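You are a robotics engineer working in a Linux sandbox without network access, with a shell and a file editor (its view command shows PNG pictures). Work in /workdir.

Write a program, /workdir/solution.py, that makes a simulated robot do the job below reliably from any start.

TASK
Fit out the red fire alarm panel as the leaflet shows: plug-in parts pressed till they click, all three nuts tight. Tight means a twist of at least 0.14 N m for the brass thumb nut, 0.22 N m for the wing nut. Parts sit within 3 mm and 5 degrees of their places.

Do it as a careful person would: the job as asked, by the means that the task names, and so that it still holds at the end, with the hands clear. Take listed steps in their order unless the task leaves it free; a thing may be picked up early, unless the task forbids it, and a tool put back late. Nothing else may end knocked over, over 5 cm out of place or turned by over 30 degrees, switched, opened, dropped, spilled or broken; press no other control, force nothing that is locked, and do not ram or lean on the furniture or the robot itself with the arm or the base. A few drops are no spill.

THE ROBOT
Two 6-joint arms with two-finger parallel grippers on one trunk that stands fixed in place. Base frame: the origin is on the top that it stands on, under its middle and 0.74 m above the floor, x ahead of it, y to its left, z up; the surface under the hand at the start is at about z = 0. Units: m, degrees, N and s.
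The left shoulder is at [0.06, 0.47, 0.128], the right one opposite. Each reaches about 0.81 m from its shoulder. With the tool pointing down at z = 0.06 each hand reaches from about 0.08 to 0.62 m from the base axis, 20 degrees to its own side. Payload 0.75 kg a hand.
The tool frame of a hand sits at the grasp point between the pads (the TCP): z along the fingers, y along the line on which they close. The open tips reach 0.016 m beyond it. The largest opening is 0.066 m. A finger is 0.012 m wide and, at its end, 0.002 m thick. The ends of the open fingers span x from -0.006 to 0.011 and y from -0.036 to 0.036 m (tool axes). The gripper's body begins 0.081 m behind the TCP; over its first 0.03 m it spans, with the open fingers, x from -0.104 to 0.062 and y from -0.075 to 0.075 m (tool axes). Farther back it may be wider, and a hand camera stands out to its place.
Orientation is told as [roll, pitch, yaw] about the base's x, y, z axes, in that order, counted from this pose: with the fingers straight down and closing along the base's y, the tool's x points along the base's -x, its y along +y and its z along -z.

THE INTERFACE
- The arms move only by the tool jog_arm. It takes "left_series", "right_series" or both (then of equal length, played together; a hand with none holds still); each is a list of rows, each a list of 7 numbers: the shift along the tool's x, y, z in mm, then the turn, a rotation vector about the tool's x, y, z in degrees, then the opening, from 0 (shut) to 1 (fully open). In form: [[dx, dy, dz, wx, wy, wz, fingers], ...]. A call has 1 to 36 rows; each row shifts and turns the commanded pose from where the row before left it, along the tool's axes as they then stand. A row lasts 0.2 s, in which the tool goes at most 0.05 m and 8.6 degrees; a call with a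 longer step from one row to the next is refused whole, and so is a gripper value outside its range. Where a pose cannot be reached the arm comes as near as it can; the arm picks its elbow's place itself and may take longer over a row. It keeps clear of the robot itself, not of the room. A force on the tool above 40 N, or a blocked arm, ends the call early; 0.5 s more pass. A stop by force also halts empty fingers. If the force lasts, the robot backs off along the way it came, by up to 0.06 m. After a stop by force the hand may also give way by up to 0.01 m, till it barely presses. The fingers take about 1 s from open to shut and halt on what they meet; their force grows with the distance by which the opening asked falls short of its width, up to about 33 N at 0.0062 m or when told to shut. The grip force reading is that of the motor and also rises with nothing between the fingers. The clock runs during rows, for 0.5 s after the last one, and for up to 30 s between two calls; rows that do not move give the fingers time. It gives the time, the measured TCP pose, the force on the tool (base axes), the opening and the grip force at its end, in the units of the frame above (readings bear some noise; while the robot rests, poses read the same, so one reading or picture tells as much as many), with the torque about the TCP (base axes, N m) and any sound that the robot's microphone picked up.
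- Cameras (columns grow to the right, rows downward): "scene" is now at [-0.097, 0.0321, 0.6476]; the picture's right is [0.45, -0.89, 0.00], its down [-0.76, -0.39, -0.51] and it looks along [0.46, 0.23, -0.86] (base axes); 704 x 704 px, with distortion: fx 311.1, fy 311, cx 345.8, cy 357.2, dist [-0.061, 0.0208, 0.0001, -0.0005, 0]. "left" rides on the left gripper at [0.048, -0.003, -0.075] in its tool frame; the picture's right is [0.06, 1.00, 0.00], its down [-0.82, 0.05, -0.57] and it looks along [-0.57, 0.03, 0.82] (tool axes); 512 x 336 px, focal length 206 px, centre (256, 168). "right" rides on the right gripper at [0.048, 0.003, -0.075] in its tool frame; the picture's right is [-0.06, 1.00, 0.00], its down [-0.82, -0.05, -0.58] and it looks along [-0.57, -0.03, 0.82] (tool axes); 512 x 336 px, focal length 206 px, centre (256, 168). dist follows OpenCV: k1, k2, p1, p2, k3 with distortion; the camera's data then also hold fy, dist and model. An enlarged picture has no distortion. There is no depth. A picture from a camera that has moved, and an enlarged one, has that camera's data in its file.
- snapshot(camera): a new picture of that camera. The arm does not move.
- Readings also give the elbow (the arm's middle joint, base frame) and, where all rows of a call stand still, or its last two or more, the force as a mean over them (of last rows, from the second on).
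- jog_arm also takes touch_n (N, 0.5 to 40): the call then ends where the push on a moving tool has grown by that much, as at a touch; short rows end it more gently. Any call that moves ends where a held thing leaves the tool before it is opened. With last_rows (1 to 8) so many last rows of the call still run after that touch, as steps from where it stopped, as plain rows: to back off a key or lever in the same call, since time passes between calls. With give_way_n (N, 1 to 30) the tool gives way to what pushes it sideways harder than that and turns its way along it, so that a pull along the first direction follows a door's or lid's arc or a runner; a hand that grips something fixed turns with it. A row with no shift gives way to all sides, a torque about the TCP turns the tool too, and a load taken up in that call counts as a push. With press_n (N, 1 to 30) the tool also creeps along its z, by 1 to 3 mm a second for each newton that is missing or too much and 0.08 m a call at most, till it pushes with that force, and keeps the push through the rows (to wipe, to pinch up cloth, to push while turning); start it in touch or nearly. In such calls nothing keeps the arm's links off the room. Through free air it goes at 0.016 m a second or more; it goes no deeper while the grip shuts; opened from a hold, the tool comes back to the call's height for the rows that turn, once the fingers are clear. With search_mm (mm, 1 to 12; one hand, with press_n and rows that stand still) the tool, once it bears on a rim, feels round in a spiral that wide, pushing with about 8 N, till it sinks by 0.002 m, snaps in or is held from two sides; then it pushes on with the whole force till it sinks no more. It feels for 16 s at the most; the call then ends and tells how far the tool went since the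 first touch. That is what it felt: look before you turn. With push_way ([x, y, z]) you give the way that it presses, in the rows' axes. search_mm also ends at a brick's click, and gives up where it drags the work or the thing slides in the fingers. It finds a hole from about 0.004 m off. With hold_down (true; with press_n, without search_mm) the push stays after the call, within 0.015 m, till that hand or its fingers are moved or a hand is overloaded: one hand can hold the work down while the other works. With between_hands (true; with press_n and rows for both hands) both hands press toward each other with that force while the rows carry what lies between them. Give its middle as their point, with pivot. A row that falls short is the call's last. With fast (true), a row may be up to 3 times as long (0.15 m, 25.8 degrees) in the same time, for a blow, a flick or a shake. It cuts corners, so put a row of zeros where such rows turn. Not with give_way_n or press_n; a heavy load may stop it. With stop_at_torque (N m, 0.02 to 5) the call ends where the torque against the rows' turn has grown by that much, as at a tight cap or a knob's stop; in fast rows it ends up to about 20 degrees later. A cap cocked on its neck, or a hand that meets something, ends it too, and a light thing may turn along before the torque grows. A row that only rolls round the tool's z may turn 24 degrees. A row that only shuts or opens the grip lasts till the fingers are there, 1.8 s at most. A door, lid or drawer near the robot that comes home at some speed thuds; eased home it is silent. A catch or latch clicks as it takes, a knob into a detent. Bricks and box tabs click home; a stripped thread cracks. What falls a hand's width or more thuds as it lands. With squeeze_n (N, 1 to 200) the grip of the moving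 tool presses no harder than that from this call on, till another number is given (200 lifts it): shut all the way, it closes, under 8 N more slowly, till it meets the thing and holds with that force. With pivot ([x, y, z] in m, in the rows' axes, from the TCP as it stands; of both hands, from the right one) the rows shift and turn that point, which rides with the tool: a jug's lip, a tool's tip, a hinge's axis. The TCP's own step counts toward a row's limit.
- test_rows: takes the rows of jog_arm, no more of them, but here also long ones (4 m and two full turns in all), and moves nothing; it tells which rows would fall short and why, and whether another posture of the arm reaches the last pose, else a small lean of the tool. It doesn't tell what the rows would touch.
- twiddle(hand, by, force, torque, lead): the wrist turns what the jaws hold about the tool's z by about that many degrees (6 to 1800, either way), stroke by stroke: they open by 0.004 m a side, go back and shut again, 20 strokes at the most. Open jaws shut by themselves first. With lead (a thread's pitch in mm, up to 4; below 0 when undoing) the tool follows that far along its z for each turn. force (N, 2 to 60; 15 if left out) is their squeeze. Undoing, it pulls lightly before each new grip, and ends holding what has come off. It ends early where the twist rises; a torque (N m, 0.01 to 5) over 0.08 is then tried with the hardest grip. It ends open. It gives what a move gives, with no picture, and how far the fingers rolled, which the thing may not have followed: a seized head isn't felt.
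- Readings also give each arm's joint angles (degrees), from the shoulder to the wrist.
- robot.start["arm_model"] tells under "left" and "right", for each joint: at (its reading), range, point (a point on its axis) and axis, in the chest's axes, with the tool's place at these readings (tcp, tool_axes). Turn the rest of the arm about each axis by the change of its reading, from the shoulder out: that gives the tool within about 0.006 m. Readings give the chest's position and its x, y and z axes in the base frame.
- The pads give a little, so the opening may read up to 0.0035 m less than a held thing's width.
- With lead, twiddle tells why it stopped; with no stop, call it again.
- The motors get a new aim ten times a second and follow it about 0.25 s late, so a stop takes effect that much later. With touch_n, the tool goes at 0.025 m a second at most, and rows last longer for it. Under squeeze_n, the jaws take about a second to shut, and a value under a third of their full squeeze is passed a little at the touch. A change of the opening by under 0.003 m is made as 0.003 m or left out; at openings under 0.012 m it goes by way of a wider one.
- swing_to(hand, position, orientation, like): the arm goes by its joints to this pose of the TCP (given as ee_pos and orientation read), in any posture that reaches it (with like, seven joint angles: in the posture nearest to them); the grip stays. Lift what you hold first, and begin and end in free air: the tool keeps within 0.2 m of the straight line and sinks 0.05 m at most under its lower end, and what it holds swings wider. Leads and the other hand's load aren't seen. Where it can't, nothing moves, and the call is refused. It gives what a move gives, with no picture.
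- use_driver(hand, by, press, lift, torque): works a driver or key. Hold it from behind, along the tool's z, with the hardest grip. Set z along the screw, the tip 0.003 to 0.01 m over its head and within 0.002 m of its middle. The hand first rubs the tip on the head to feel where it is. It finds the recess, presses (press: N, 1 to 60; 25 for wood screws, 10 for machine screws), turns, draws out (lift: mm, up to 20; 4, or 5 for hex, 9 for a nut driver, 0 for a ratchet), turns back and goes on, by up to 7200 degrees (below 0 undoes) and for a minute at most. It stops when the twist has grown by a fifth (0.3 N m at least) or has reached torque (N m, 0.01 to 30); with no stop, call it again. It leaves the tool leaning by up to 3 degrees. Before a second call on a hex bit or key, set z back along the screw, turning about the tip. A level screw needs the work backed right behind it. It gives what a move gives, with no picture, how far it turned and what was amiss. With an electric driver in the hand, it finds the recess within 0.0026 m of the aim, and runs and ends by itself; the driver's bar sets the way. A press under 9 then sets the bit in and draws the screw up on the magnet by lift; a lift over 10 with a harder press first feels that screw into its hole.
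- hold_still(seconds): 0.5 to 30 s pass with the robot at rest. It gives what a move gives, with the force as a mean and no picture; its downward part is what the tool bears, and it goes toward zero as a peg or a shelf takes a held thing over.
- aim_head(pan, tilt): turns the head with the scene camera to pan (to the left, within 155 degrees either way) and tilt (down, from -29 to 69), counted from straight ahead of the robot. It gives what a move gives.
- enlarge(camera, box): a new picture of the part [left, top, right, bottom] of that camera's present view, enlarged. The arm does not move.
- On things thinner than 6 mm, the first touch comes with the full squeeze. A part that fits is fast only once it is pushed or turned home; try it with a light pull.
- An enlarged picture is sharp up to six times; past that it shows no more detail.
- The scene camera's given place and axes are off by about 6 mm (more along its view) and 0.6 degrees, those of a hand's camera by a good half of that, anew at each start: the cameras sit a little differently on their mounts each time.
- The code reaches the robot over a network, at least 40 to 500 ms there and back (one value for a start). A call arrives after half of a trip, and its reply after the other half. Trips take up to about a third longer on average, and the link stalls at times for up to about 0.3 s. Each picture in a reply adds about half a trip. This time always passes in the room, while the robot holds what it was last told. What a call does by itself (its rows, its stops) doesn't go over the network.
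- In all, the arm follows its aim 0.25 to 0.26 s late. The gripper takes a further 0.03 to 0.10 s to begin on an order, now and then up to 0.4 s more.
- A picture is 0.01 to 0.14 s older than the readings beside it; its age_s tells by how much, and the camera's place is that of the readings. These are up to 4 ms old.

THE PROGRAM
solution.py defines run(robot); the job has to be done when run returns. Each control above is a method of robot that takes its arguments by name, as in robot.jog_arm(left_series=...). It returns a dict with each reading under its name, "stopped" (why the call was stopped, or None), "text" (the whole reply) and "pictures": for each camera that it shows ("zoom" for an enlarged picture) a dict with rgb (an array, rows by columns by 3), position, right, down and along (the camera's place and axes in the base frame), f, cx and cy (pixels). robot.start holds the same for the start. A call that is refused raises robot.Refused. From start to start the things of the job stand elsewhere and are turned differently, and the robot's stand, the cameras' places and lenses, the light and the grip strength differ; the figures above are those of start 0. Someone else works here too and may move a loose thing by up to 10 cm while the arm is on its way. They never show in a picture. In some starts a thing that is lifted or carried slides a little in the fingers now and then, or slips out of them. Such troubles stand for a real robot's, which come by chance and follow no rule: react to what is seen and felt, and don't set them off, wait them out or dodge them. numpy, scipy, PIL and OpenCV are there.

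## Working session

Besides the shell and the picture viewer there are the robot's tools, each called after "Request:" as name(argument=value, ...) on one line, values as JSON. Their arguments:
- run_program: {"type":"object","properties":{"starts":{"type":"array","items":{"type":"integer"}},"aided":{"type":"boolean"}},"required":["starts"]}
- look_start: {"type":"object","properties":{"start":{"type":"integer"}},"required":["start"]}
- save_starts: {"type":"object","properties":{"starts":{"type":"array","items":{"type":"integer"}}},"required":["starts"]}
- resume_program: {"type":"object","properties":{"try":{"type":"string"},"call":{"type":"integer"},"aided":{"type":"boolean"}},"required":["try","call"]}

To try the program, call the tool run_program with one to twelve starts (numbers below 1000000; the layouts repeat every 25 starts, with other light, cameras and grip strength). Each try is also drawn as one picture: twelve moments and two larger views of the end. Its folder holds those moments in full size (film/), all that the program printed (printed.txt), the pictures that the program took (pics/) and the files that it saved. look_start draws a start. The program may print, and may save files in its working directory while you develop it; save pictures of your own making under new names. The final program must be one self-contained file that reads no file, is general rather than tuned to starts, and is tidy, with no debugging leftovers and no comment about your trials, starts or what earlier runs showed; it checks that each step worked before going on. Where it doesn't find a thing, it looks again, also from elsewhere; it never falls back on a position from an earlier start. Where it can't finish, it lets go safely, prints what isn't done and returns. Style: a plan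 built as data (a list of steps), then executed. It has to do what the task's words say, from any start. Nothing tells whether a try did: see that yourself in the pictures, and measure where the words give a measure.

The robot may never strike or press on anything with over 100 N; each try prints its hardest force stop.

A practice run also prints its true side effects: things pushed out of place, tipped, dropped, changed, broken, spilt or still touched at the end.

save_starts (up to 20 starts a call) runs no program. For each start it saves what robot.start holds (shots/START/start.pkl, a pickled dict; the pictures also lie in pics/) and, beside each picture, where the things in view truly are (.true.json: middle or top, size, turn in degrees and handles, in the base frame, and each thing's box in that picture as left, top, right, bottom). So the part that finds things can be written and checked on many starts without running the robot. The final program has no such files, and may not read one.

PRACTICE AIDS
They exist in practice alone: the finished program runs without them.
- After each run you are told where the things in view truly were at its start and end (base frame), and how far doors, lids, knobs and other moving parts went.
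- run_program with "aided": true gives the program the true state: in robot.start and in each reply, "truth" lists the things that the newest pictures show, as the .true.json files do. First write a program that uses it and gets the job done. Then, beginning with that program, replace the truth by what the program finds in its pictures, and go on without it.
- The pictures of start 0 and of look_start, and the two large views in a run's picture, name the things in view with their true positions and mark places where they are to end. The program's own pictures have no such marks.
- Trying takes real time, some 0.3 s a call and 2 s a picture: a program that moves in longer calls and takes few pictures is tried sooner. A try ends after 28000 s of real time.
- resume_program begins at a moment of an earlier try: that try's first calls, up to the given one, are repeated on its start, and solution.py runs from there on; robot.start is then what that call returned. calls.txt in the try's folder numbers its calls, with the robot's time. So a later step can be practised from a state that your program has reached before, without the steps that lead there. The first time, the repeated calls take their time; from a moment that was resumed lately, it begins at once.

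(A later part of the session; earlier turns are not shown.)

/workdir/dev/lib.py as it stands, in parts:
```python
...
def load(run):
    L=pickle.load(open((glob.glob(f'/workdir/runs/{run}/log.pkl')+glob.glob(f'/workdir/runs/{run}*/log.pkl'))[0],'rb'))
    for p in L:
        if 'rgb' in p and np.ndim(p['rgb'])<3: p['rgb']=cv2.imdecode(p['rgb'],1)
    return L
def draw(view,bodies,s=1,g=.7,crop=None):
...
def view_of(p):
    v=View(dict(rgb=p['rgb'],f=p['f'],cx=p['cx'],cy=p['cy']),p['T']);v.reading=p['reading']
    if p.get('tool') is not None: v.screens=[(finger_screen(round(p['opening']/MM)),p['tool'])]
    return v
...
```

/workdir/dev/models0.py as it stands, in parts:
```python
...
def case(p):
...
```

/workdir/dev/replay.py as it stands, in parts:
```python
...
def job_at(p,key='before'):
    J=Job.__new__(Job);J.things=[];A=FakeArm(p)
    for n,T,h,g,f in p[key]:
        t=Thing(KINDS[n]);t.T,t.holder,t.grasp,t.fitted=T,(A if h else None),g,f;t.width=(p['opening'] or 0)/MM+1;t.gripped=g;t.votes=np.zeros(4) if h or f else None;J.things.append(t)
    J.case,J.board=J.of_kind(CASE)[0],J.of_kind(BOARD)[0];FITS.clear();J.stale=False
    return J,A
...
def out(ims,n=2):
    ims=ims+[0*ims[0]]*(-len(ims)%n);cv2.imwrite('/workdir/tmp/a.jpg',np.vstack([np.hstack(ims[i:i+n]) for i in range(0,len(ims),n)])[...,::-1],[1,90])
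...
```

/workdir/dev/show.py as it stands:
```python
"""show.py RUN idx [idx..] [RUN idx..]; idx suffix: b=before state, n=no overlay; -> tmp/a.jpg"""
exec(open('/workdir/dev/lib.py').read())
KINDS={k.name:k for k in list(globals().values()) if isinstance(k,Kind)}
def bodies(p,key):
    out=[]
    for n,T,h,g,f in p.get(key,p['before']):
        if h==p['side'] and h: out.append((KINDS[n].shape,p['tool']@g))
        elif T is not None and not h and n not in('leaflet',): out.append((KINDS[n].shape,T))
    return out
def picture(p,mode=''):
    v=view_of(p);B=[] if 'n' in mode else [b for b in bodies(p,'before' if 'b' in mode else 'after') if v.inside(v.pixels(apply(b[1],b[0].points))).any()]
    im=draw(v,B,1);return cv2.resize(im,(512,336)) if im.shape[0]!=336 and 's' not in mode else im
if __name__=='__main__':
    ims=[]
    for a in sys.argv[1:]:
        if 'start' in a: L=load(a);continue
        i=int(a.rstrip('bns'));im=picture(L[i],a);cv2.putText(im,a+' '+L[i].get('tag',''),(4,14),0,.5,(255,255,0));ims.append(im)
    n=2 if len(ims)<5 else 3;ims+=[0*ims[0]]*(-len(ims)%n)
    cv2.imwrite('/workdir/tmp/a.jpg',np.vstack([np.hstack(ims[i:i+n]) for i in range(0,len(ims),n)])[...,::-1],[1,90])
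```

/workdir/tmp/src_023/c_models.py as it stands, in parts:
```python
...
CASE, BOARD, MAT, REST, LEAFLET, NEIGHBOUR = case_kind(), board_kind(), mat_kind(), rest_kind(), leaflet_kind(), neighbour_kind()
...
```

```bash
cd /workdir; cat dev/replay.py dev/lib.py; sed -n '/^class Outline/,/^def search/p' src/d_vision.py
```

```text
exec(open('/workdir/dev/show.py').read().split("if __name__")[0])
FITS=[];_refine=refine
def refine(*a,**k): FITS.append(_refine(*a,**k));return FITS[-1]
U=np.r_[[1000]*3,[1/DEG]*3]
class FakeArm:
    def __init__(s,p): s.p=p;s.side=p['side'];s.tool=p['tool'];s.opening=p['opening']
    def look(s,*a,**k): return view_of(s.p)
    def holds(s,*a): return True
def job_at(p,key='before'):
    J=Job.__new__(Job);J.things=[];A=FakeArm(p)
    for n,T,h,g,f in p[key]:
        t=Thing(KINDS[n]);t.T,t.holder,t.grasp,t.fitted=T,(A if h else None),g,f;t.width=(p['opening'] or 0)/MM+1;t.gripped=g;t.votes=np.zeros(4) if h or f else None;J.things.append(t)
    J.case,J.board=J.of_kind(CASE)[0],J.of_kind(BOARD)[0];FITS.clear();J.stale=False
    return J,A
def central(J,p):
    v=view_of(p);return min([t for t in placed(J.things) if not t.fitted and t.kind not in(MAT,REST)],key=lambda t:norm(v.pixels(t.middle)-v.centre))
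def out(ims,n=2):
    ims=ims+[0*ims[0]]*(-len(ims)%n);cv2.imwrite('/workdir/tmp/a.jpg',np.vstack([np.hstack(ims[i:i+n]) for i in range(0,len(ims),n)])[...,::-1],[1,90])
class PlanArm:
    def __init__(s,side,y): s.side=side;s.shunned=[];s.shoulder=shift(.06,y,.128);s.joints=joint_angles(s.shoulder,pose((.24,y*1.06,.3),TOOL_DOWN))
def plan_job(run,i):
    p=load(run)[i];J,_=job_at(p,'after' if 'after' in p else 'before');J.arms=[PlanArm('left',.47),PlanArm('right',-.47)];J.shunned=[]
    for t in J.things:
        t.examined=True
        if t.holder: t.holder=J.arms[t.holder.side=='right']
    return J
def desc(r): return f"{r.thing.kind.name} {r.arm.side[0]} {'askew ' if r.askew else ''}w={r.width} tilt={tilts(r.thing.T@inverse(r.grasp))/DEG:.0f} c={r.cost:.1f} "+('seat' if r.station is None else f'station zz={r.station[2,2]:.1f}')
import sys,glob,pickle,time,os
os.environ.setdefault('OMP_NUM_THREADS','1')
for _f in sorted(glob.glob(os.environ.get('SRC','/workdir/src')+'/*.py')): exec(compile(open(_f).read(),_f,'exec'))
sys.path.insert(0,'/workdir/dev')
from mont import mont
np.set_printoptions(precision=3,suppress=True,linewidth=200)
def load(run):
    L=pickle.load(open((glob.glob(f'/workdir/runs/{run}/log.pkl')+glob.glob(f'/workdir/runs/{run}*/log.pkl'))[0],'rb'))
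    for p in L:
        if 'rgb' in p and np.ndim(p['rgb'])<3: p['rgb']=cv2.imdecode(p['rgb'],1)
    return L
def draw(view,bodies,s=1,g=.7,crop=None):
    im=(255*(view.rgb/255.)**g).astype('u1');im=cv2.resize(im,None,fx=s,fy=s,interpolation=cv2.INTER_CUBIC);allp=[]
    for i,(shape,T) in enumerate(bodies):
        o=Outline(view,shape,T,[b for j,b in enumerate(bodies) if j!=i],most=3000)
        if not len(o.points): continue
        o.measure(3);a=o.agreement(np.zeros(len(o.points)));allp.append(o.pixels)
        for p,k in zip((o.pixels+.5)*s-.5,a): cv2.circle(im,(int(round(p[0]*16)),int(round(p[1]*16))),12,(0,255,0) if k>.35 else (255,0,255),-1,cv2.LINE_AA,4)
    if crop and allp:
        c=(allp[0].min(0)+allp[0].max(0))/2*s;im=cv2.getRectSubPix(im,(crop,crop) if np.isscalar(crop) else crop,(float(round(c[0]))+.5,float(round(c[1]))+.5))
    return im
def bundle(build,params,groups,free=None,spreads=(3,2,1.5,1,1,.8),spacing=2.,hold=2.,stiff=None):
    """groups: list of [views,T]; refines params (mm) and each T."""
    free=list(free or params);p0=dict(params)
    for spread in spreads:
        cache={}
        def get(key):
            if key not in cache:
                bd=(lambda p:build(p,key)) if key is not None else build
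                shape=Shape(bd(params),spacing);D=[]
                for k in free:
                    for e in (1e-4,-1e-4):
                        s2=Shape(bd({**params,k:params[k]+e}),spacing)
                        if len(s2.points)==len(shape.points): D.append((s2.points-shape.points)/e);break
                    else: D.append(0*shape.points)
                cache[key]=shape,np.stack(D,-1)
            return cache[key]
        data=[]
        for g in groups:
            d=[]
            for v in g[0]:
                shape,D=get(getattr(v,'key',None));o=Outline(v,shape,g[1],getattr(v,'others',()),most=1500)
                if len(o.points)<6: continue
                o.measure(int(2.5*spread+2));J=o.rates(g[1][:3,3])
                d.append((o,np.c_[J,np.einsum('ni,nik->nk',J[:,:3]@g[1][:3,:3],D[o.index])]))
            data.append(d)
        n=len(free);dp=np.zeros(n);steps=np.zeros((len(groups),6));K=doubt(.02,.1) if stiff is None else stiff
        for it in range(5):
            H=np.eye(n)/hold**2;b=-np.array([params[k]-p0[k] for k in free])/hold**2;keep=[]
            for d,st in zip(data,steps):
                A=np.zeros((6+n,6+n));c=np.zeros(6+n);A[:6,:6]=K
                for o,J in d:
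                    off,w=o.match(J@np.r_[st,dp],spread);w=w/(.5+spread)**2;A+=(J.T*w)@J;c+=J.T@(w*off)
                Ai=np.linalg.inv(A[:6,:6]);H+=A[6:,6:]-A[6:,:6]@Ai@A[:6,6:];b+=c[6:]-A[6:,:6]@Ai@c[:6];keep.append((Ai,A[:6,6:],c[:6]))
            dp=np.linalg.solve(H,b);steps=np.array([Ai@(c-B@dp) for Ai,B,c in keep])
        for k,d in zip(free,dp): params[k]+=d
        for g,st in zip(groups,steps): g[1]=nudged(g[1],st)
    sd=np.sqrt(np.diag(np.linalg.inv(H)))
    print(' '.join(f'{k}={params[k]:.2f}'+(f'({s:.2f})' if s>.08 else '') for k,s in zip(free,sd)))
    return params
def plot(series,title='',size=(300,220),lines=False):
    """series: list of (x,y); returns an RGB picture."""
    w,h=size;im=np.full((h,w,3),255,'u1');X=np.concatenate([s[0] for s in series]);Y=np.concatenate([s[1] for s in series])
    x0,x1,y0,y1=X.min(),X.max()+1e-9,Y.min(),Y.max()+1e-9
    f=lambda x,y:(int(40+(x-x0)/(x1-x0)*(w-48)),int(h-18-(y-y0)/(y1-y0)*(h-36)))
    if x0<0<x1: cv2.line(im,f(0,y0),f(0,y1),(200,200,200))
    if y0<0<y1: cv2.line(im,f(x0,0),f(x1,0),(200,200,200))
    for s,c in zip(series,[(200,0,0),(0,140,0),(0,0,220),(200,120,0),(150,0,150),(0,150,150)]*9):
        pts=[f(x,y) for x,y in zip(*s)]
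        for p in pts: cv2.circle(im,p,2,c,-1)
        if lines: cv2.polylines(im,[np.array(pts)],False,c)
    for t,p in((f'{y1:.2f}',(0,22)),(f'{y0:.2f}',(0,h-18)),(f'{x0:.2f}',(36,h-3)),(f'{x1:.2f}',(w-45,h-3)),(title,(70,11))): cv2.putText(im,t,p,0,.38,(0,0,0))
    return im
def view_of(p):
    v=View(dict(rgb=p['rgb'],f=p['f'],cx=p['cx'],cy=p['cy']),p['T']);v.reading=p['reading']
    if p.get('tool') is not None: v.screens=[(finger_screen(round(p['opening']/MM)),p['tool'])]
    return v
def gam(im,g=.7): return (255*(im/255.)**g).astype('u1')
def ortho(views,z=0.,res=.001,x=(-.1,.75),y=(-.8,.9)):
    X,Y=np.meshgrid(np.arange(x[1],x[0],-res),np.arange(y[1],y[0],-res),indexing='ij');P=np.stack([X,Y,0*X+z],-1)
    out=np.zeros((*X.shape,3),'u1');best=np.full(X.shape,-1.)
    for v in views:
        px=v.pixels(P);w=np.minimum(px,np.array([v.width,v.height])-1-px).min(-1);m=(w>best)&(w>0)&(v.depth(P)>.05)
        out[m]=v.sample(v.rgb,px)[m];best[m]=w[m]
    return out
class Outline:
    """The edge points of a shape that a view should show, with the change of colour across each."""

    def __init__(self, view, shape, T, others=(), most=700):
        R = T[:3, :3]
        eye = apply(inverse(T), view.T[:3, 3])
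        sight = unit(eye - shape.points)
        front_a, front_b = (sight * shape.face_a).sum(1) > 0, (sight * shape.face_b).sum(1) > 0
        bend = (shape.face_a * shape.face_b).sum(1)
        points = apply(T, shape.points)
        pixels = view.pixels(points)
        wanted = (front_a ^ front_b) | (front_a & front_b & (bend < 0.9))
        wanted &= view.inside(pixels) & (view.depth(points) > 0.02) & (np.abs((sight * shape.along).sum(1)) < 0.97)
        index = np.flatnonzero(wanted)
        if len(index) > 2 * most:
            index = index[np.linspace(0, len(index) - 1, 2 * most).astype(int)]
        points, pixels = points[index], pixels[index]
        along = unit(view.pixels(points + shape.along[index] @ R.T * 1e-4) - pixels)
        across = np.c_[-along[:, 1], along[:, 0]]
        bodies = [(shape, T), *others, *view.screens]
        probes = np.vstack([pixels - 1.3 * across, pixels + 1.3 * across, pixels])
        depth, which, part, colour, normal = (a.reshape(3, len(index), *a.shape[1:]) for a in view.cast(probes, bodies))
        own = view.depth(points)
        depth = np.where((which == 0) & (part == shape.owner[index]), own, depth)
        shown = (depth[2] > own - 0.4 * MM) & (depth[:2] > own * (1 - 8 / view.f) - MM).all(0)
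        shown &= (which <= len(others)).all(0)
        shades = tone(colour * (0.62 + 0.38 * np.clip(normal[..., 2:], -0.5, 1)))
        change = shades[1] - shades[0]
        bare = (which[:2] < 0).any(0)
        hue = chroma(shades)
        change[bare] = (hue[1] - hue[0])[bare]
        shown &= bare | (np.abs(change).max(1) > 0.01) | ((normal[0] * normal[1]).sum(1) < 0.9)
        shown &= (which[:2] >= 0).any(0)
        index = index[shown]
        outward = unit(shape.face_a[index] + shape.face_b[index])
        limb = unit(np.cross(sight[index], shape.along[index]))
        limb *= np.sign((limb * outward).sum(1))[:, None]
        bulge = np.where((front_a ^ front_b)[index, None], limb, outward)
        inward = (shape.face_a[index] + shape.face_b[index]) / np.maximum(1 + bend[index, None], 0.5)
        self.index = index
        self.points = apply(T, shape.points[index] + shape.bevel[index, None] * (bulge - inward))
        self.pixels, self.across, self.change = view.pixels(self.points), across[shown], change[shown]
        self.weight = np.where(bare | (np.abs(change).max(1) > 0.2), 1.0, 0.6)[shown]
        self.view = view

    def measure(self, reach):
        """Finds the picture's edges across each point, up to so many pixels away."""
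        view = self.view
        steps = np.arange(-reach - 2, reach + 3.0)
        line = self.pixels[:, None] + steps[:, None] * self.across[:, None]
        side = 1.5 * self.across[:, None, ::-1] * (1, -1)
        profile = sum(view.sample(view.tones, line + k * side) for k in (-1, 0, 1)) / 3
        slope = (profile[:, 2:] - profile[:, :-2]) / 2
        size = np.linalg.norm(slope, axis=2)
        before, here, after = size[:, :-2], size[:, 1:-1], size[:, 2:]
        peak = (here > before) & (here >= after)
        self.offsets = steps[2:-2] + np.clip(0.5 * (after - before) / np.maximum(2 * here - before - after, 1e-6), -1, 1)
        agree = (slope[:, 1:-1] * unit(self.change)[:, None]).sum(2) / (here + 1e-6)
        hue = chroma(self.change)
        despite_glare = (slope[:, 1:-1] * unit(hue)[:, None]).sum(2) / (0.35 * here + 0.01)
        agree = np.where(np.linalg.norm(hue, axis=1, keepdims=True) > 0.3, np.maximum(agree, despite_glare), agree)
        trust = 0.95 * np.minimum(np.linalg.norm(self.change, axis=1) / 0.7, 1)[:, None]
        clear = here ** 2 / (here ** 2 + (0.006 + 2 * view.grain) ** 2) * (0.6 + 0.4 * here / (here + 0.1))
        self.votes = peak * clear * (1 - trust * np.clip(0.6 - agree, 0, 1))

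    def rates(self, about):
        """Pixels across the edge for each of the six parts of a step of the shape."""
        view = self.view
        flat = (self.pixels - view.centre) / view.f
        push = np.c_[self.across, -(flat * self.across).sum(1)] @ view.T[:3, :3].T
        push *= (view.f / view.depth(self.points))[:, None]
        return np.c_[push, np.cross(self.points - about, push)]

    def match(self, moved, spread):
        """The likeliest edge offset for each point, and the faith in it."""
        odds = self.votes * np.exp(-0.5 * ((self.offsets - moved[:, None]) / spread) ** 2)
        total = odds.sum(1)
        return (odds * self.offsets).sum(1) / (total + 1e-9), self.weight * total / (total + 0.25)

    def agreement(self, moved, spread=1.0):
        return (self.votes * np.exp(-0.5 * ((self.offsets - moved[:, None]) / spread) ** 2)).max(1)


def doubt(position, angle, axes=None):
    """The stiffness that holds a fit to its guess, from the likely errors along and about each axis."""
    stiffness = np.diag(1 / np.r_[np.broadcast_to(position, 3), np.broadcast_to(angle, 3)] ** 2)
    frame = np.kron(np.eye(2), np.eye(3) if axes is None else axes[:3, :3])
    return frame @ stiffness @ frame.T


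class Fit:
    """A pose found in pictures: score is the share of the expected edges that are there."""

    def __init__(self, T, score=0.0, count=0, stiffness=None):
        self.T, self.score, self.count, self.stiffness = T, score, count, stiffness


def spill(view, shape, T, others):
    """The share of a shape's dye in the picture round it that lies outside it and belongs to nothing else."""
    corners = view.pixels(apply(T, shape.boxes.reshape(-1, 3)))
    margin = 7 * MM * view.f / max(float(view.depth(apply(T, shape.middle))), 0.02)
    pixels = pixel_grid(view, corners.min(0) - margin, corners.max(0) + margin)
    if not len(pixels):
        return 1.0
    own = view.behind([(shape, T)], pixels, 5)
    _, which, _, colour, _ = view.cast(pixels, [*others, *view.screens])
    foreign = (which >= len(others)) | (dye_share(chroma(tone(colour)), shape.dye) > 0.3)
    stain = np.maximum(view.sample(view.stain(shape.dye), pixels) - 0.25, 0)
    return float((stain @ ~(own | foreign) + 3) / (stain @ (own | ~foreign) + 3))


def borrowed(view, shape, T, others):
    """The share of a shape's edges, beyond chance, that run on past its ends and so belong to something larger."""
    outline = Outline(view, shape, T, others, most=200)
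    pixels, along = outline.pixels, outline.across[:, ::-1] * (1, -1)
    if len(pixels) < 8:
        return 0.0

    def edge_at(run, spread):
        outline.pixels = pixels + run * along
        outline.measure(4)
        return outline.agreement(np.zeros(len(pixels)), spread) * view.inside(outline.pixels)

    ends = view.pixels(apply(T, shape.boxes.reshape(-1, 3))) @ along.T - (pixels * along).sum(1)
    mm = MM * view.f / view.depth(apply(T, shape.middle))
    beyond = [np.minimum(edge_at(end[:, None] + 2 * way, 2), edge_at(end[:, None] + 7 * way, 2.5))
              for end, way in ((ends.max(0), mm), (ends.min(0), -mm))]
    return max(float(np.average(np.minimum(edge_at(0, 1), np.maximum(*beyond)), weights=outline.weight)) - 0.12, 0.0)


def refine(views, shape, T, stiffness, others=(), spreads=(3.0, 1.5, 0.9), guess=None):
    """Moves a shape (or one shape for each view) till its edges lie on those of the views."""
    guess = T if guess is None else guess
    shapes = shape if isinstance(shape, list) else [shape] * len(views)
    fit = Fit(T)
    for spread in spreads:
        outlines = [o for o in (Outline(v, s, T, others) for v, s in zip(views, shapes)) if len(o.points)]
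        if sum(len(o.points) for o in outlines) < 8:
            return Fit(T)
        for outline in outlines:
            outline.measure(int(2.5 * spread + 2))
        rates = [o.rates(T[:3, 3]) for o in outlines]
        step, away = np.zeros(6), difference(T, guess)
        for _ in range(5):
            seen, pull = np.zeros((6, 6)), -stiffness @ away
            for outline, J in zip(outlines, rates):
                offset, faith = outline.match(J @ step, spread)
                faith = faith / (0.5 + spread) ** 2
                seen, pull = seen + (J.T * faith) @ J, pull + J.T @ (faith * offset)
            step = np.linalg.solve(seen + stiffness, pull)
        T = nudged(T, step)
        weights = np.concatenate([o.weight for o in outlines])
        agree = np.concatenate([o.agreement(J @ step) for o, J in zip(outlines, rates)])
        fit = Fit(T, float(agree @ weights / weights.sum()), len(weights), seen)
    if shapes[-1].dye:
        fit.score -= max(spill(views[-1], shapes[-1], T, others) - 0.04, 0)
    return fit


def search(view, shape, poses, reach, others=(), grain=0.7 * MM, keep=3, level=True):
```

```bash
cd /workdir; cat > tmp/t50.py <<'E'
exec(open('/workdir/dev/replay.py').read())
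# pictures of wing nut insertion: case overlay only, big
ims=[]
for run,i in (('023_start45',298),('023_start42',None),('023_start41',None),('023_start37',299)):
    L=load(run)
    if i is None: i=[k for k,p in enumerate(L) if p.get('tag')=='panel' and any(n=='wing nut' and h for n,T,h,g,f in p['before'])][1]
    p=L[i];J,A=job_at(L[i-1],'before');v=view_of(p)
    v.screens+=[t.body for t in J.things if t.fitted and t is not J.case]
    ims.append(draw(v,[(CASE.shape,J.case.T)],1.5,g=.5));print(run,i,J.case.T[2,3]*1000,v.T[:3,3]*1000,v.f)
out(ims)
E
python3 tmp/t50.py
```

```text
023_start45 298 0.04668340161147025 [323.835 123.778 186.363] 444.4
023_start42 422 0.05587627277468245 [330.879  17.869 190.091] 434.9
023_start41 362 -0.7492216930765743 [232.555 121.53  179.395] 418.0
023_start37 299 0.42995401528098237 [239.55  318.595 192.038] 465.5
```

View /workdir/tmp/a.jpg

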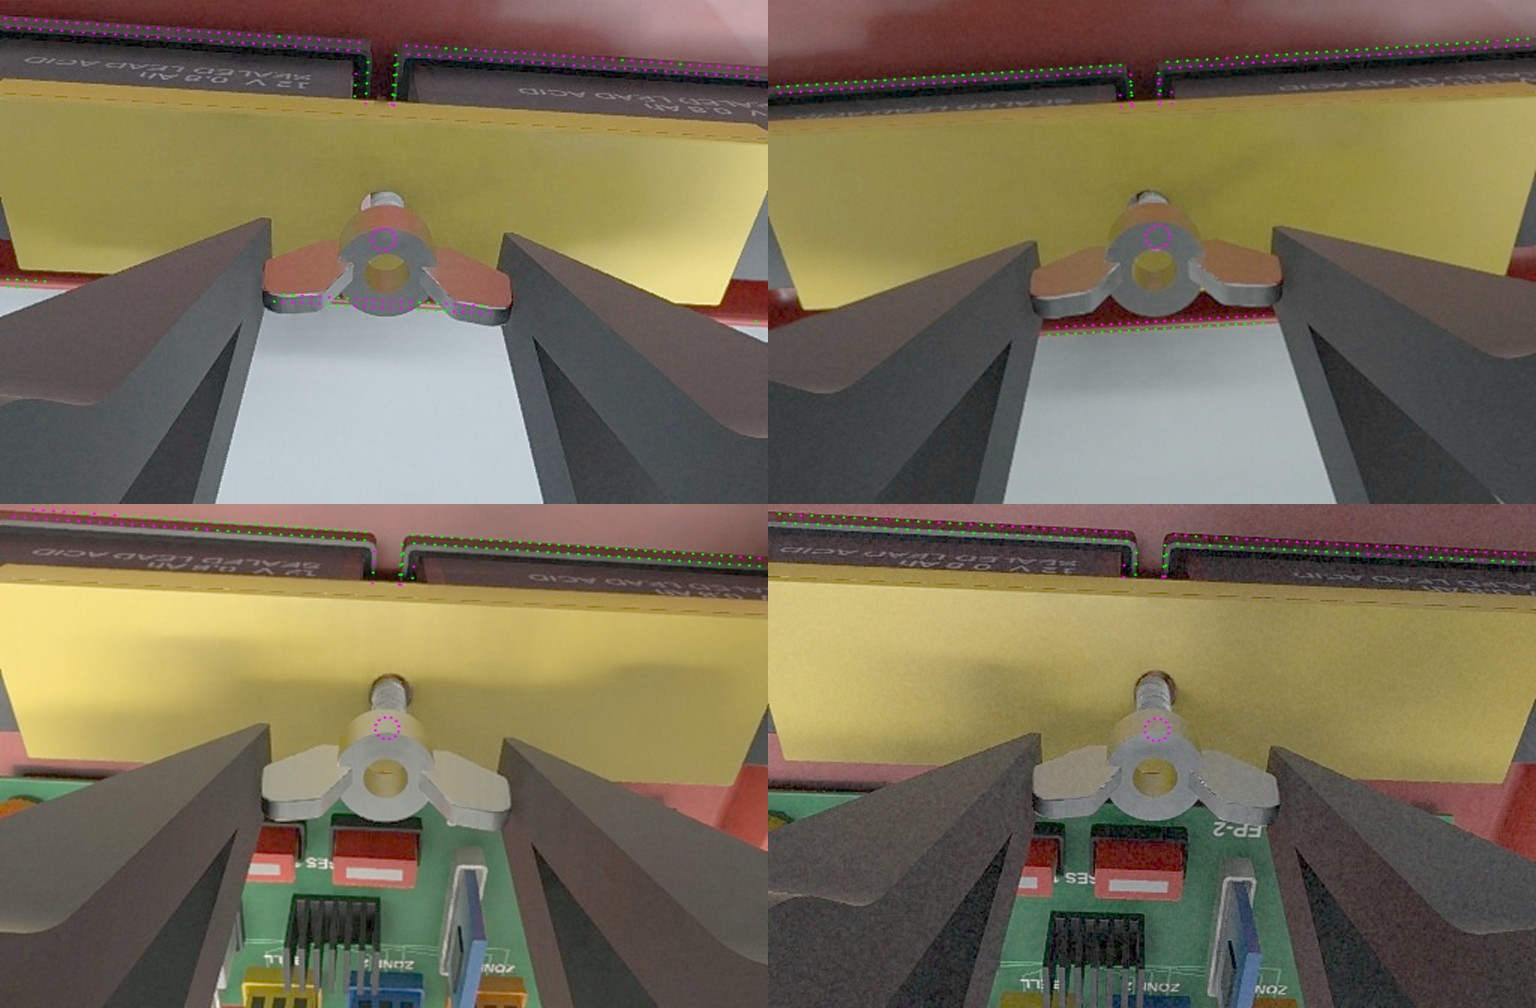

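```bash
cd /workdir; sed -n 125,235p src/c_models.py | grep -n -i -B1 -A14 "def wing_nut\|^THUMB_NUT\|^STRAP\|^DISPLAY" | cut -c1-190; sed -n '/^def search/,/^def fit_leaning/p' src/d_vision.py; sed -n '/^class Thing/,/^def placed/p' src/*.py; sed -n '/^def hand_boxes/,/^def /p' src/*.py
```

```text
49-
50:def wing_nut_kind():
51-    solids = rod(0, 0, 15.2, 0, 8.2, STEEL, corners=20) + rod(0, 0, 6.7, -0.02, 8.22, (40, 40, 40), corners=12, sides=False)
52-    wing = ((5, 1), (9.8, 1), (18.1, 9), (17.3, 16.5), (15.6, 18.4), (9, 17.3), (5, 8.4))
53-    solids += [Solid(*([(side * x, y, z) for x, z in wing] for y in (-1.6, 1.6)), STEEL, 0.5) for side in (-1, 1)]
54-    hull = [span(0, 0, 15, 15, 0, 8), span(-12.8, 0, 9.6, 3, 3, 18), span(12.8, 0, 9.6, 3, 3, 18)]
55-    rests = (ON_FRONT, *(turn(y=a * DEG) @ ON_FRONT for a in (-17, 17)), ON_WINGS, UPRIGHT)
56-    return Kind("wing nut", solids, (-0.15, -0.03, -0.01, 0.5), hull, 2, rests, spacing=1.0,
57-                grips=((0, 35.5, ((0, 0, 12),)), (1, 15, ((0, 0, 5),))))
58-
59-
60-def display_kind():
61-    solids = box(0, 0, 48.2, 64, 8, 22, WHITE, 0.6) + box(0, 0, 43.3, 59.2, 21, 22.1, (45, 45, 47), **TOP_RIM)
62-    solids += box(0, 19.1, 37.1, 14.6, 21, 22.2, (130, 180, 125), **TOP_RIM) + box(0, -32, 40, 0.4, 12, 20, GREEN)
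63-    for y, colour in ((2.4, (200, 55, 50)), (-8.9, YELLOW), (-20.2, (50, 170, 85))):
64-        solids += rod(-14.1, y, 7.4, 21, 22.2, colour, corners=10, **TOP_RIM)
--
86-CASE, BOARD, MAT, REST, LEAFLET, NEIGHBOUR = case_kind(), board_kind(), mat_kind(), rest_kind(), leaflet_kind(), neighbour_kind()
87:THUMB_NUT, WING_NUT, DISPLAY, SUPPLY, STRAP = thumb_nut_kind(), wing_nut_kind(), display_kind(), supply_kind(), strap_kind()
88-ORANGE_PLUG = plug_kind("orange", ORANGE, (-0.12, 0.58, 0.64, 0.3))
89-BLUE_PLUG = plug_kind("blue", BLUE, (-0.17, -0.38, -0.5, 0.3))
90-YELLOW_PLUG = plug_kind("yellow", YELLOW, (0.07, 0.18, 0.97, 0.25))
91-WHITE_PLUG = plug_kind("white", WHITE, (0.48, 0.03, 0.03, 0.15))
92-CARD_BLUE = (35, 70, 135)
93-CARD = Kind("card", box(0, 0, 4.3, 44, 0, 40, CARD_BLUE, 0.7) + box(0, 0, 6, 18, 19, 33, BLACK)
94-            + box(0, 0, 4.4, 38, 0.7, 7.6, (150, 120, 40)),
95-            (-0.6, -0.33, -0.42, 0.5), [span(0, 0, 4.2, 44, 0, 40)], 2, (UPRIGHT, ON_SIDE),
96-            ((0, 4, ((0, 0, 26), *((0, y, z) for y in (-15, 15) for z in (12, 31)))), (1, 44, ((0, 0, 18), (0, 0, 30)))), dye=CARD_BLUE)
97-RELAY = Kind("relay", box(0, 0, 15.3, 20, 0, 24, GREY, 0.8), (0.1, -0.03, -0.04, 0.18), None, 2, (ON_SIDE, ON_FRONT, UPRIGHT),
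98-             ((1, 20, ((0, 0, 6), (0, 0, 12), (0, 0, 16))), (0, 15, ((0, 0, 7), (0, 0, 15))), (2, 24, ((0, 0, 12),))),
99-             box(0, 0, 8.1, 12.2, 23, 24.05, (200, 195, 180), **TOP_RIM))
100-FUSE = Kind("fuse", box(0, 0, 24, 10, 0, 20, (190, 45, 40), 0.8), (-0.27, 0.97, 0.05, 0.35), None, 2, (ON_FRONT, UPRIGHT, ON_SIDE),
101-            ((0, 24, ((0, 0, 6), (0, 0, 10), (0, 0, 13.5))), (1, 10, ((0, 0, 7), (0, 0, 13.5))), (2, 20, ((0, 0, 10),))),
def search(view, shape, poses, reach, others=(), grain=0.7 * MM, keep=3, level=True):
    """Slides each pose over the view by up to reach; gives the best few as (score, pose)."""
    found = []
    for T in poses:
        middle = apply(T, shape.middle)
        size = view.f / max(float(view.depth(middle)), 0.02)
        scale = int(np.clip(round(grain * size), 1, 10))
        outline = Outline(view, shape, T, others, most=160)
        if len(outline.points) < 8:
            continue
        maps = view.slope(scale, shape.dye)
        span = max(1, int(reach * size / scale))
        spots = np.rint((outline.pixels + 0.5) / scale - 0.5).astype(int)
        ways = np.rint(np.arctan2(outline.across[:, 1], outline.across[:, 0]) * 8 / math.pi).astype(int) % 8
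        total = np.zeros((2 * span + 1, 2 * span + 1), np.float32)
        height, width = maps[0].shape
        for (u, v), way, weight in zip(spots, ways, outline.weight):
            left, top = max(u - span, 0), max(v - span, 0)
            patch = maps[way][top:min(v + span + 1, height), left:min(u + span + 1, width)]
            top, left = top - v + span, left - u + span
            total[top:top + patch.shape[0], left:left + patch.shape[1]] += np.float32(weight) * patch
        total /= outline.weight.sum()
        for _ in range(min(keep, 2)):
            v, u = np.unravel_index(total.argmax(), total.shape)
            pixel = view.pixels(middle) + scale * np.array([u - span, v - span])
            there = view.on_level(pixel, middle[2]) if level else view.T[:3, 3] + view.rays(pixel) * view.depth(middle)
            found.append((float(total[v, u]), pose(there - middle) @ T))
            total[max(v - 3, 0):v + 4, max(u - 3, 0):u + 4] = 0
    return sorted(found, key=lambda f: -f[0])[:keep]


def fit_leaning(view, shape, fit, settle, others, grain):
class Thing:
    """One thing on the bench. T is its pose, or None while that is not known.

    While a hand holds it, grasp is its pose in the tool's frame, and gripped that pose as it was planned."""

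    def __init__(self, kind):
        self.kind, self.T = kind, None
        self.votes, self.examined, self.fitted, self.wound, self.secured = None, False, False, False, False
        self.holder, self.grasp, self.gripped, self.width, self.askew = None, None, None, 0, False
        self.last_seen, self.bound_for, self.misses, self.failures = None, None, [], 0

    def doubt(self):
        """It was not seen where it should be: it is looked at once more if it had been examined, else sought."""
        if not self.examined:
            self.misses.append(self.middle)
            self.last_seen, self.T = self.T, None
        self.examined = False

    @property
    def shape(self):
        """A block's marks count once it is known which way up it is."""
        return self.kind.shape if self.kind.marked and self.votes is None else self.kind.close

    @property
    def middle(self):
        return apply(self.T, self.kind.middle)

    @property
    def body(self):
        return self.shape, self.T

    @property
    def blocks(self):
        return blocks(self.T, self.kind.hull)


def placed(things):
def hand_boxes(narrow, wide):
    """The room that the hand needs while its fingers move between two openings, given in millimetres."""
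    rows = [(-40, 40, -80, 80, -78, -115), (28, 70, -18, 18, -64, -104), (-120, -36, -28, 28, -100, -169),
            (-45, 45, -50, 50, -112, -245)]
    for side in (-1, 1):
        for near, far in itertools.pairwise((0, 3, 8, 15, 25, 37, 50)):
            rows.append((-0.6 - 0.346 * far, 9.6 + 0.198 * far, side * (narrow / 2 + 0.095 * near),
                         side * (wide / 2 + 1.9 + 0.44 * far), 16 - near, 16 - far))
        rows.append((-26, 33, side * (narrow / 2 + 4), side * (wide / 2 + 32), -34, -81))
    return spans(rows)


def extents(group):
```

```bash
cd /workdir; awk '/^STEP 14/{p=1} /^STEP 15/{p=0} p' runs/023_start42/trace.txt | grep -v "swing\| n=" | cut -c1-200 | head -60; awk '/^STEP 18/{p=1} p' runs/023_start42/trace.txt | grep -v "swing\| n=" | cut -c1-200 | head -48
```

```text
STEP 14 display 0.01981s
 route display l seat  cost inf w=48 cpu 211
 * examine
  sight #252 [0.86, 0.86, 0.86, 0.85] [ 0.2 -1.  -1.4  0.4  0.3 -0.1] at [  66.9 -320.4   11. ] low -0.2
TROUBLE no way to handle the display #252 [0.86, 0.86, 0.86, 0.85]
 * recover
 * survey
 survey #262 missing []
 route display l seat  cost inf w=48 cpu 215
 * examine
  sight #264 [0.88, 0.87, 0.87, 0.85] [ 0.9 -0.8 -0.7  0.4  0.6 -0.1] at [  67.8 -320.7   11.1] low 0.0
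TROUBLE no way to handle the display #264 [0.88, 0.87, 0.87, 0.85]
 * recover
 * survey
 survey #274 missing []
 route display l seat  cost inf w=48 cpu 219
 * examine
  sight #276 [0.88, 0.88, 0.88, 0.86] [ 1.  -0.9 -0.7  0.4  0.6 -0.2] at [  67.7 -320.6   11.1] low 0.0
TROUBLE no way to handle the display #276 [0.88, 0.88, 0.88, 0.86]
 * recover
 * survey
 survey #286 missing []
 route display l seat  cost inf w=48 cpu 222
 * examine
  sight #288 [0.87, 0.87, 0.87, 0.85] [ 0.7 -1.  -0.8  0.4  0.6 -0.1] at [  67.5 -320.7   11.1] low 0.0
TROUBLE no way to handle the display #288 [0.87, 0.87, 0.87, 0.85]
 * recover
 * survey
 survey #298 missing []
 route display l seat  cost inf w=48 cpu 226
 * examine
  sight #300 [0.87, 0.87, 0.87, 0.85] [ 1.2 -0.8 -0.8  0.4  0.6 -0.1] at [  67.9 -320.4   11.2] low 0.1
TROUBLE no way to handle the display #300 [0.87, 0.87, 0.87, 0.85]
 * recover
 * survey
 survey #310 missing []
 route display l seat  cost inf w=48 cpu 251
 * examine
  sight #312 [0.87, 0.87, 0.87, 0.84] [ 0.9 -1.  -0.6  0.4  0.6 -0.1] at [  67.7 -320.7   11.3] low 0.1
TROUBLE no way to handle the display #312 [0.87, 0.87, 0.87, 0.84]
 * recover
 * survey
 survey #322 missing []
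 route display r station  cost 19.0 w=14 cpu 277
 * examine
  sight #324 [0.46, 0.46, 0.63, 0.35, 0.2, 0.45, 0.23, 0.21, 0.44, 0.56, 0.52, 0.6, 0.71, 0.7, 0.66, 0.67] [20.5 -0.9 -5.7 -0.6 -6.6 -0.6] at [250.7  54.8  23.5] low 1.2
 route display r station  cost 19.3 w=14 cpu 284
 * pick
  sight #325 [0.5, 0.57, 0.59] [ -2.2 -10.1  -1.2  -2.6   0.   -1.6] at [248.5  44.7  22.3] low -1.4
 route display r station  cost 19.8 w=14 cpu 288
 * pick
  sight #326 [0.41, 0.54, 0.35] [-3.3  8.6  6.8 -0.7 -2.9 -0.4] at [245.2  53.2  29.1] low 5.6
 route display l station  cost 20.0 w=14 cpu 292
 * pick
TROUBLE the display is not where it was #327 [0.21, 0.26, 0.22, 0.28]
 * recover
 route display l station  cost 19.8 w=14 cpu 299
 * examine
TROUBLE the display is not where it was #329 [0.34, 0.34, 0.31, 0.36]
 * recover
STEP 18 strap 0.02507s
 route strap r seat  cost 5.5 w=33 cpu 336
 * examine
  sight #373 [0.88, 0.88, 0.88, 0.84] [-0.1  0.3  0.3 -0.1  0.6 -0.2] at [508.9 -16.1   6.2] low 0.1
TROUBLE no way to handle the strap #373 [0.88, 0.88, 0.88, 0.84]
 * recover
 * survey
 survey #383 missing []
 route strap l seat  cost inf w=33 cpu 354
 * examine
  sight #385 [0.83, 0.83, 0.83, 0.78] [-0.2  0.2  0.7  0.  -0.9 -0.1] at [508.6 -16.1   6.9] low 0.5
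 route strap r seat  cost 3.9 w=33 cpu 355
 * pick
  sight #386 [0.83, 0.83, 0.83, 0.76] [ 0.8 -0.7  0.7 -0.3  0.3  0.1] at [509.4 -16.8   7.6] low 1.0
  sight #387 [0.81, 0.75] [ 0.1 -0.2  0.2  0.1  0.2 -0. ] at [509.5 -17.    7.8] low 1.3
   grip 0 -> 32.6 29.0 moved [-0.1  0.  -0.1 -0.1 -0.1  0.1] 
  held #388 [0.77] [ 0.2  0.5  0.2 -0.9  0.1 -0.2] o=32.6
 route strap r seat  cost 0.7 w=33 cpu 356
 * insert
  held #389 [0.78] [ 0.2  0.2 -0.3 -0.2  0.  -0.1] o=32.3
  panel #389 [(0.63, 118), (0.0, 0)] [-0.  -0.5 -0.2 -0.   0.   0.3]
  held #390 [0.78] [ 0.1 -0.1 -0.1  0.   0.   0. ] o=32.3
  panel #390 [(0.66, 217), (0.0, 0)] [-0.   0.5 -0.   0.  -0.   0. ]
  held #391 [0.78] [ 0.   0.  -0.  -0.1  0.   0. ] o=32.3
  panel #391 [(0.66, 217), (0.0, 0)] [-0.2 -0.5 -0.2 -0.  -0.   0. ]
   !! stopped in row 2 (right hand): it sank and bears again, or is held from two sides; the commanded pose is now the measured one [] [290.2 -40.6  78.9] [ 58.9  20.7  91.5   8.4  54.9 -35.3]
   felt [  0.1  -2.6 -10.   -0.3   0.2  -0. ] ('stopped in row 2 (right hand): it sank and bears again, or is held from two sides; the commanded pose is now the measured one', array([ 0.7, -0.6, 11.8]
  held #392 [0.79] [-0.8 -0.5 -2.5  0.5 -0.7  0.4] o=32.6
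  entered h 2.0 tilt 15
  let go [ 0.4 -1.9  2.   0.6 -0.1 -0.6]
   grip 40 -> 40.5 0.0 moved [-0.3 -0.   0.2 -0.   0.1  0. ] 
  panel #393 [(0.67, 195), (0.72, 20)] [ 0.5 -1.1  0.1  0.1  0.  -0.1]
  seated #393 [0.79] [-0.1 -0.5  1.5] -0.7 lean [0.4]
STEP 19 wing nut 0.02622s
 route wing nut l seat  cost inf w=35.5 cpu 358
 * examine
  sight #395 [0.73, 0.73, 0.73, 0.64] [ 0.2  1.3  1.5  1.7  3.5 -0.5] at [ 246.1 -492.2    7.5] low -0.1
 route wing nut r station  cost 9.8 w=35.5 cpu 362
 * pick
  sight #396 [0.56, 0.56, 0.56, 0.5] [-0.3  0.1 -0.  -0.  -0.   0.2] at [ 245.8 -492.     7.4] low -0.1
  sight #397 [0.53, 0.53, 0.53, 0.51] [ 0.1 -0.  -0.1 -0.  -0.  -0.1] at [ 245.9 -492.1    7.3] low -0.3
   grip 0 -> 34.7 29.0 moved [ 0.1  0.3  0.1 -0.1  0.  -0.2] 
  held #398 [0.61] [-0.2 -0.1  0.2  1.2  0.2  0.8] o=34.7
 route wing nut r station  cost 33.0 w=35.5 cpu 364
 * set_down
  held #399 [0.62] [ 0.   0.  -0.1 -0.1 -0.1 -0.1] o=34.7
  let go [ 0.   0.  -1.3 -0.  -0.1 -0.1]
   grip 42 -> 42.8 0.1 moved [-0.   0.2  0.2  0.  -0.  -0.1] 
```

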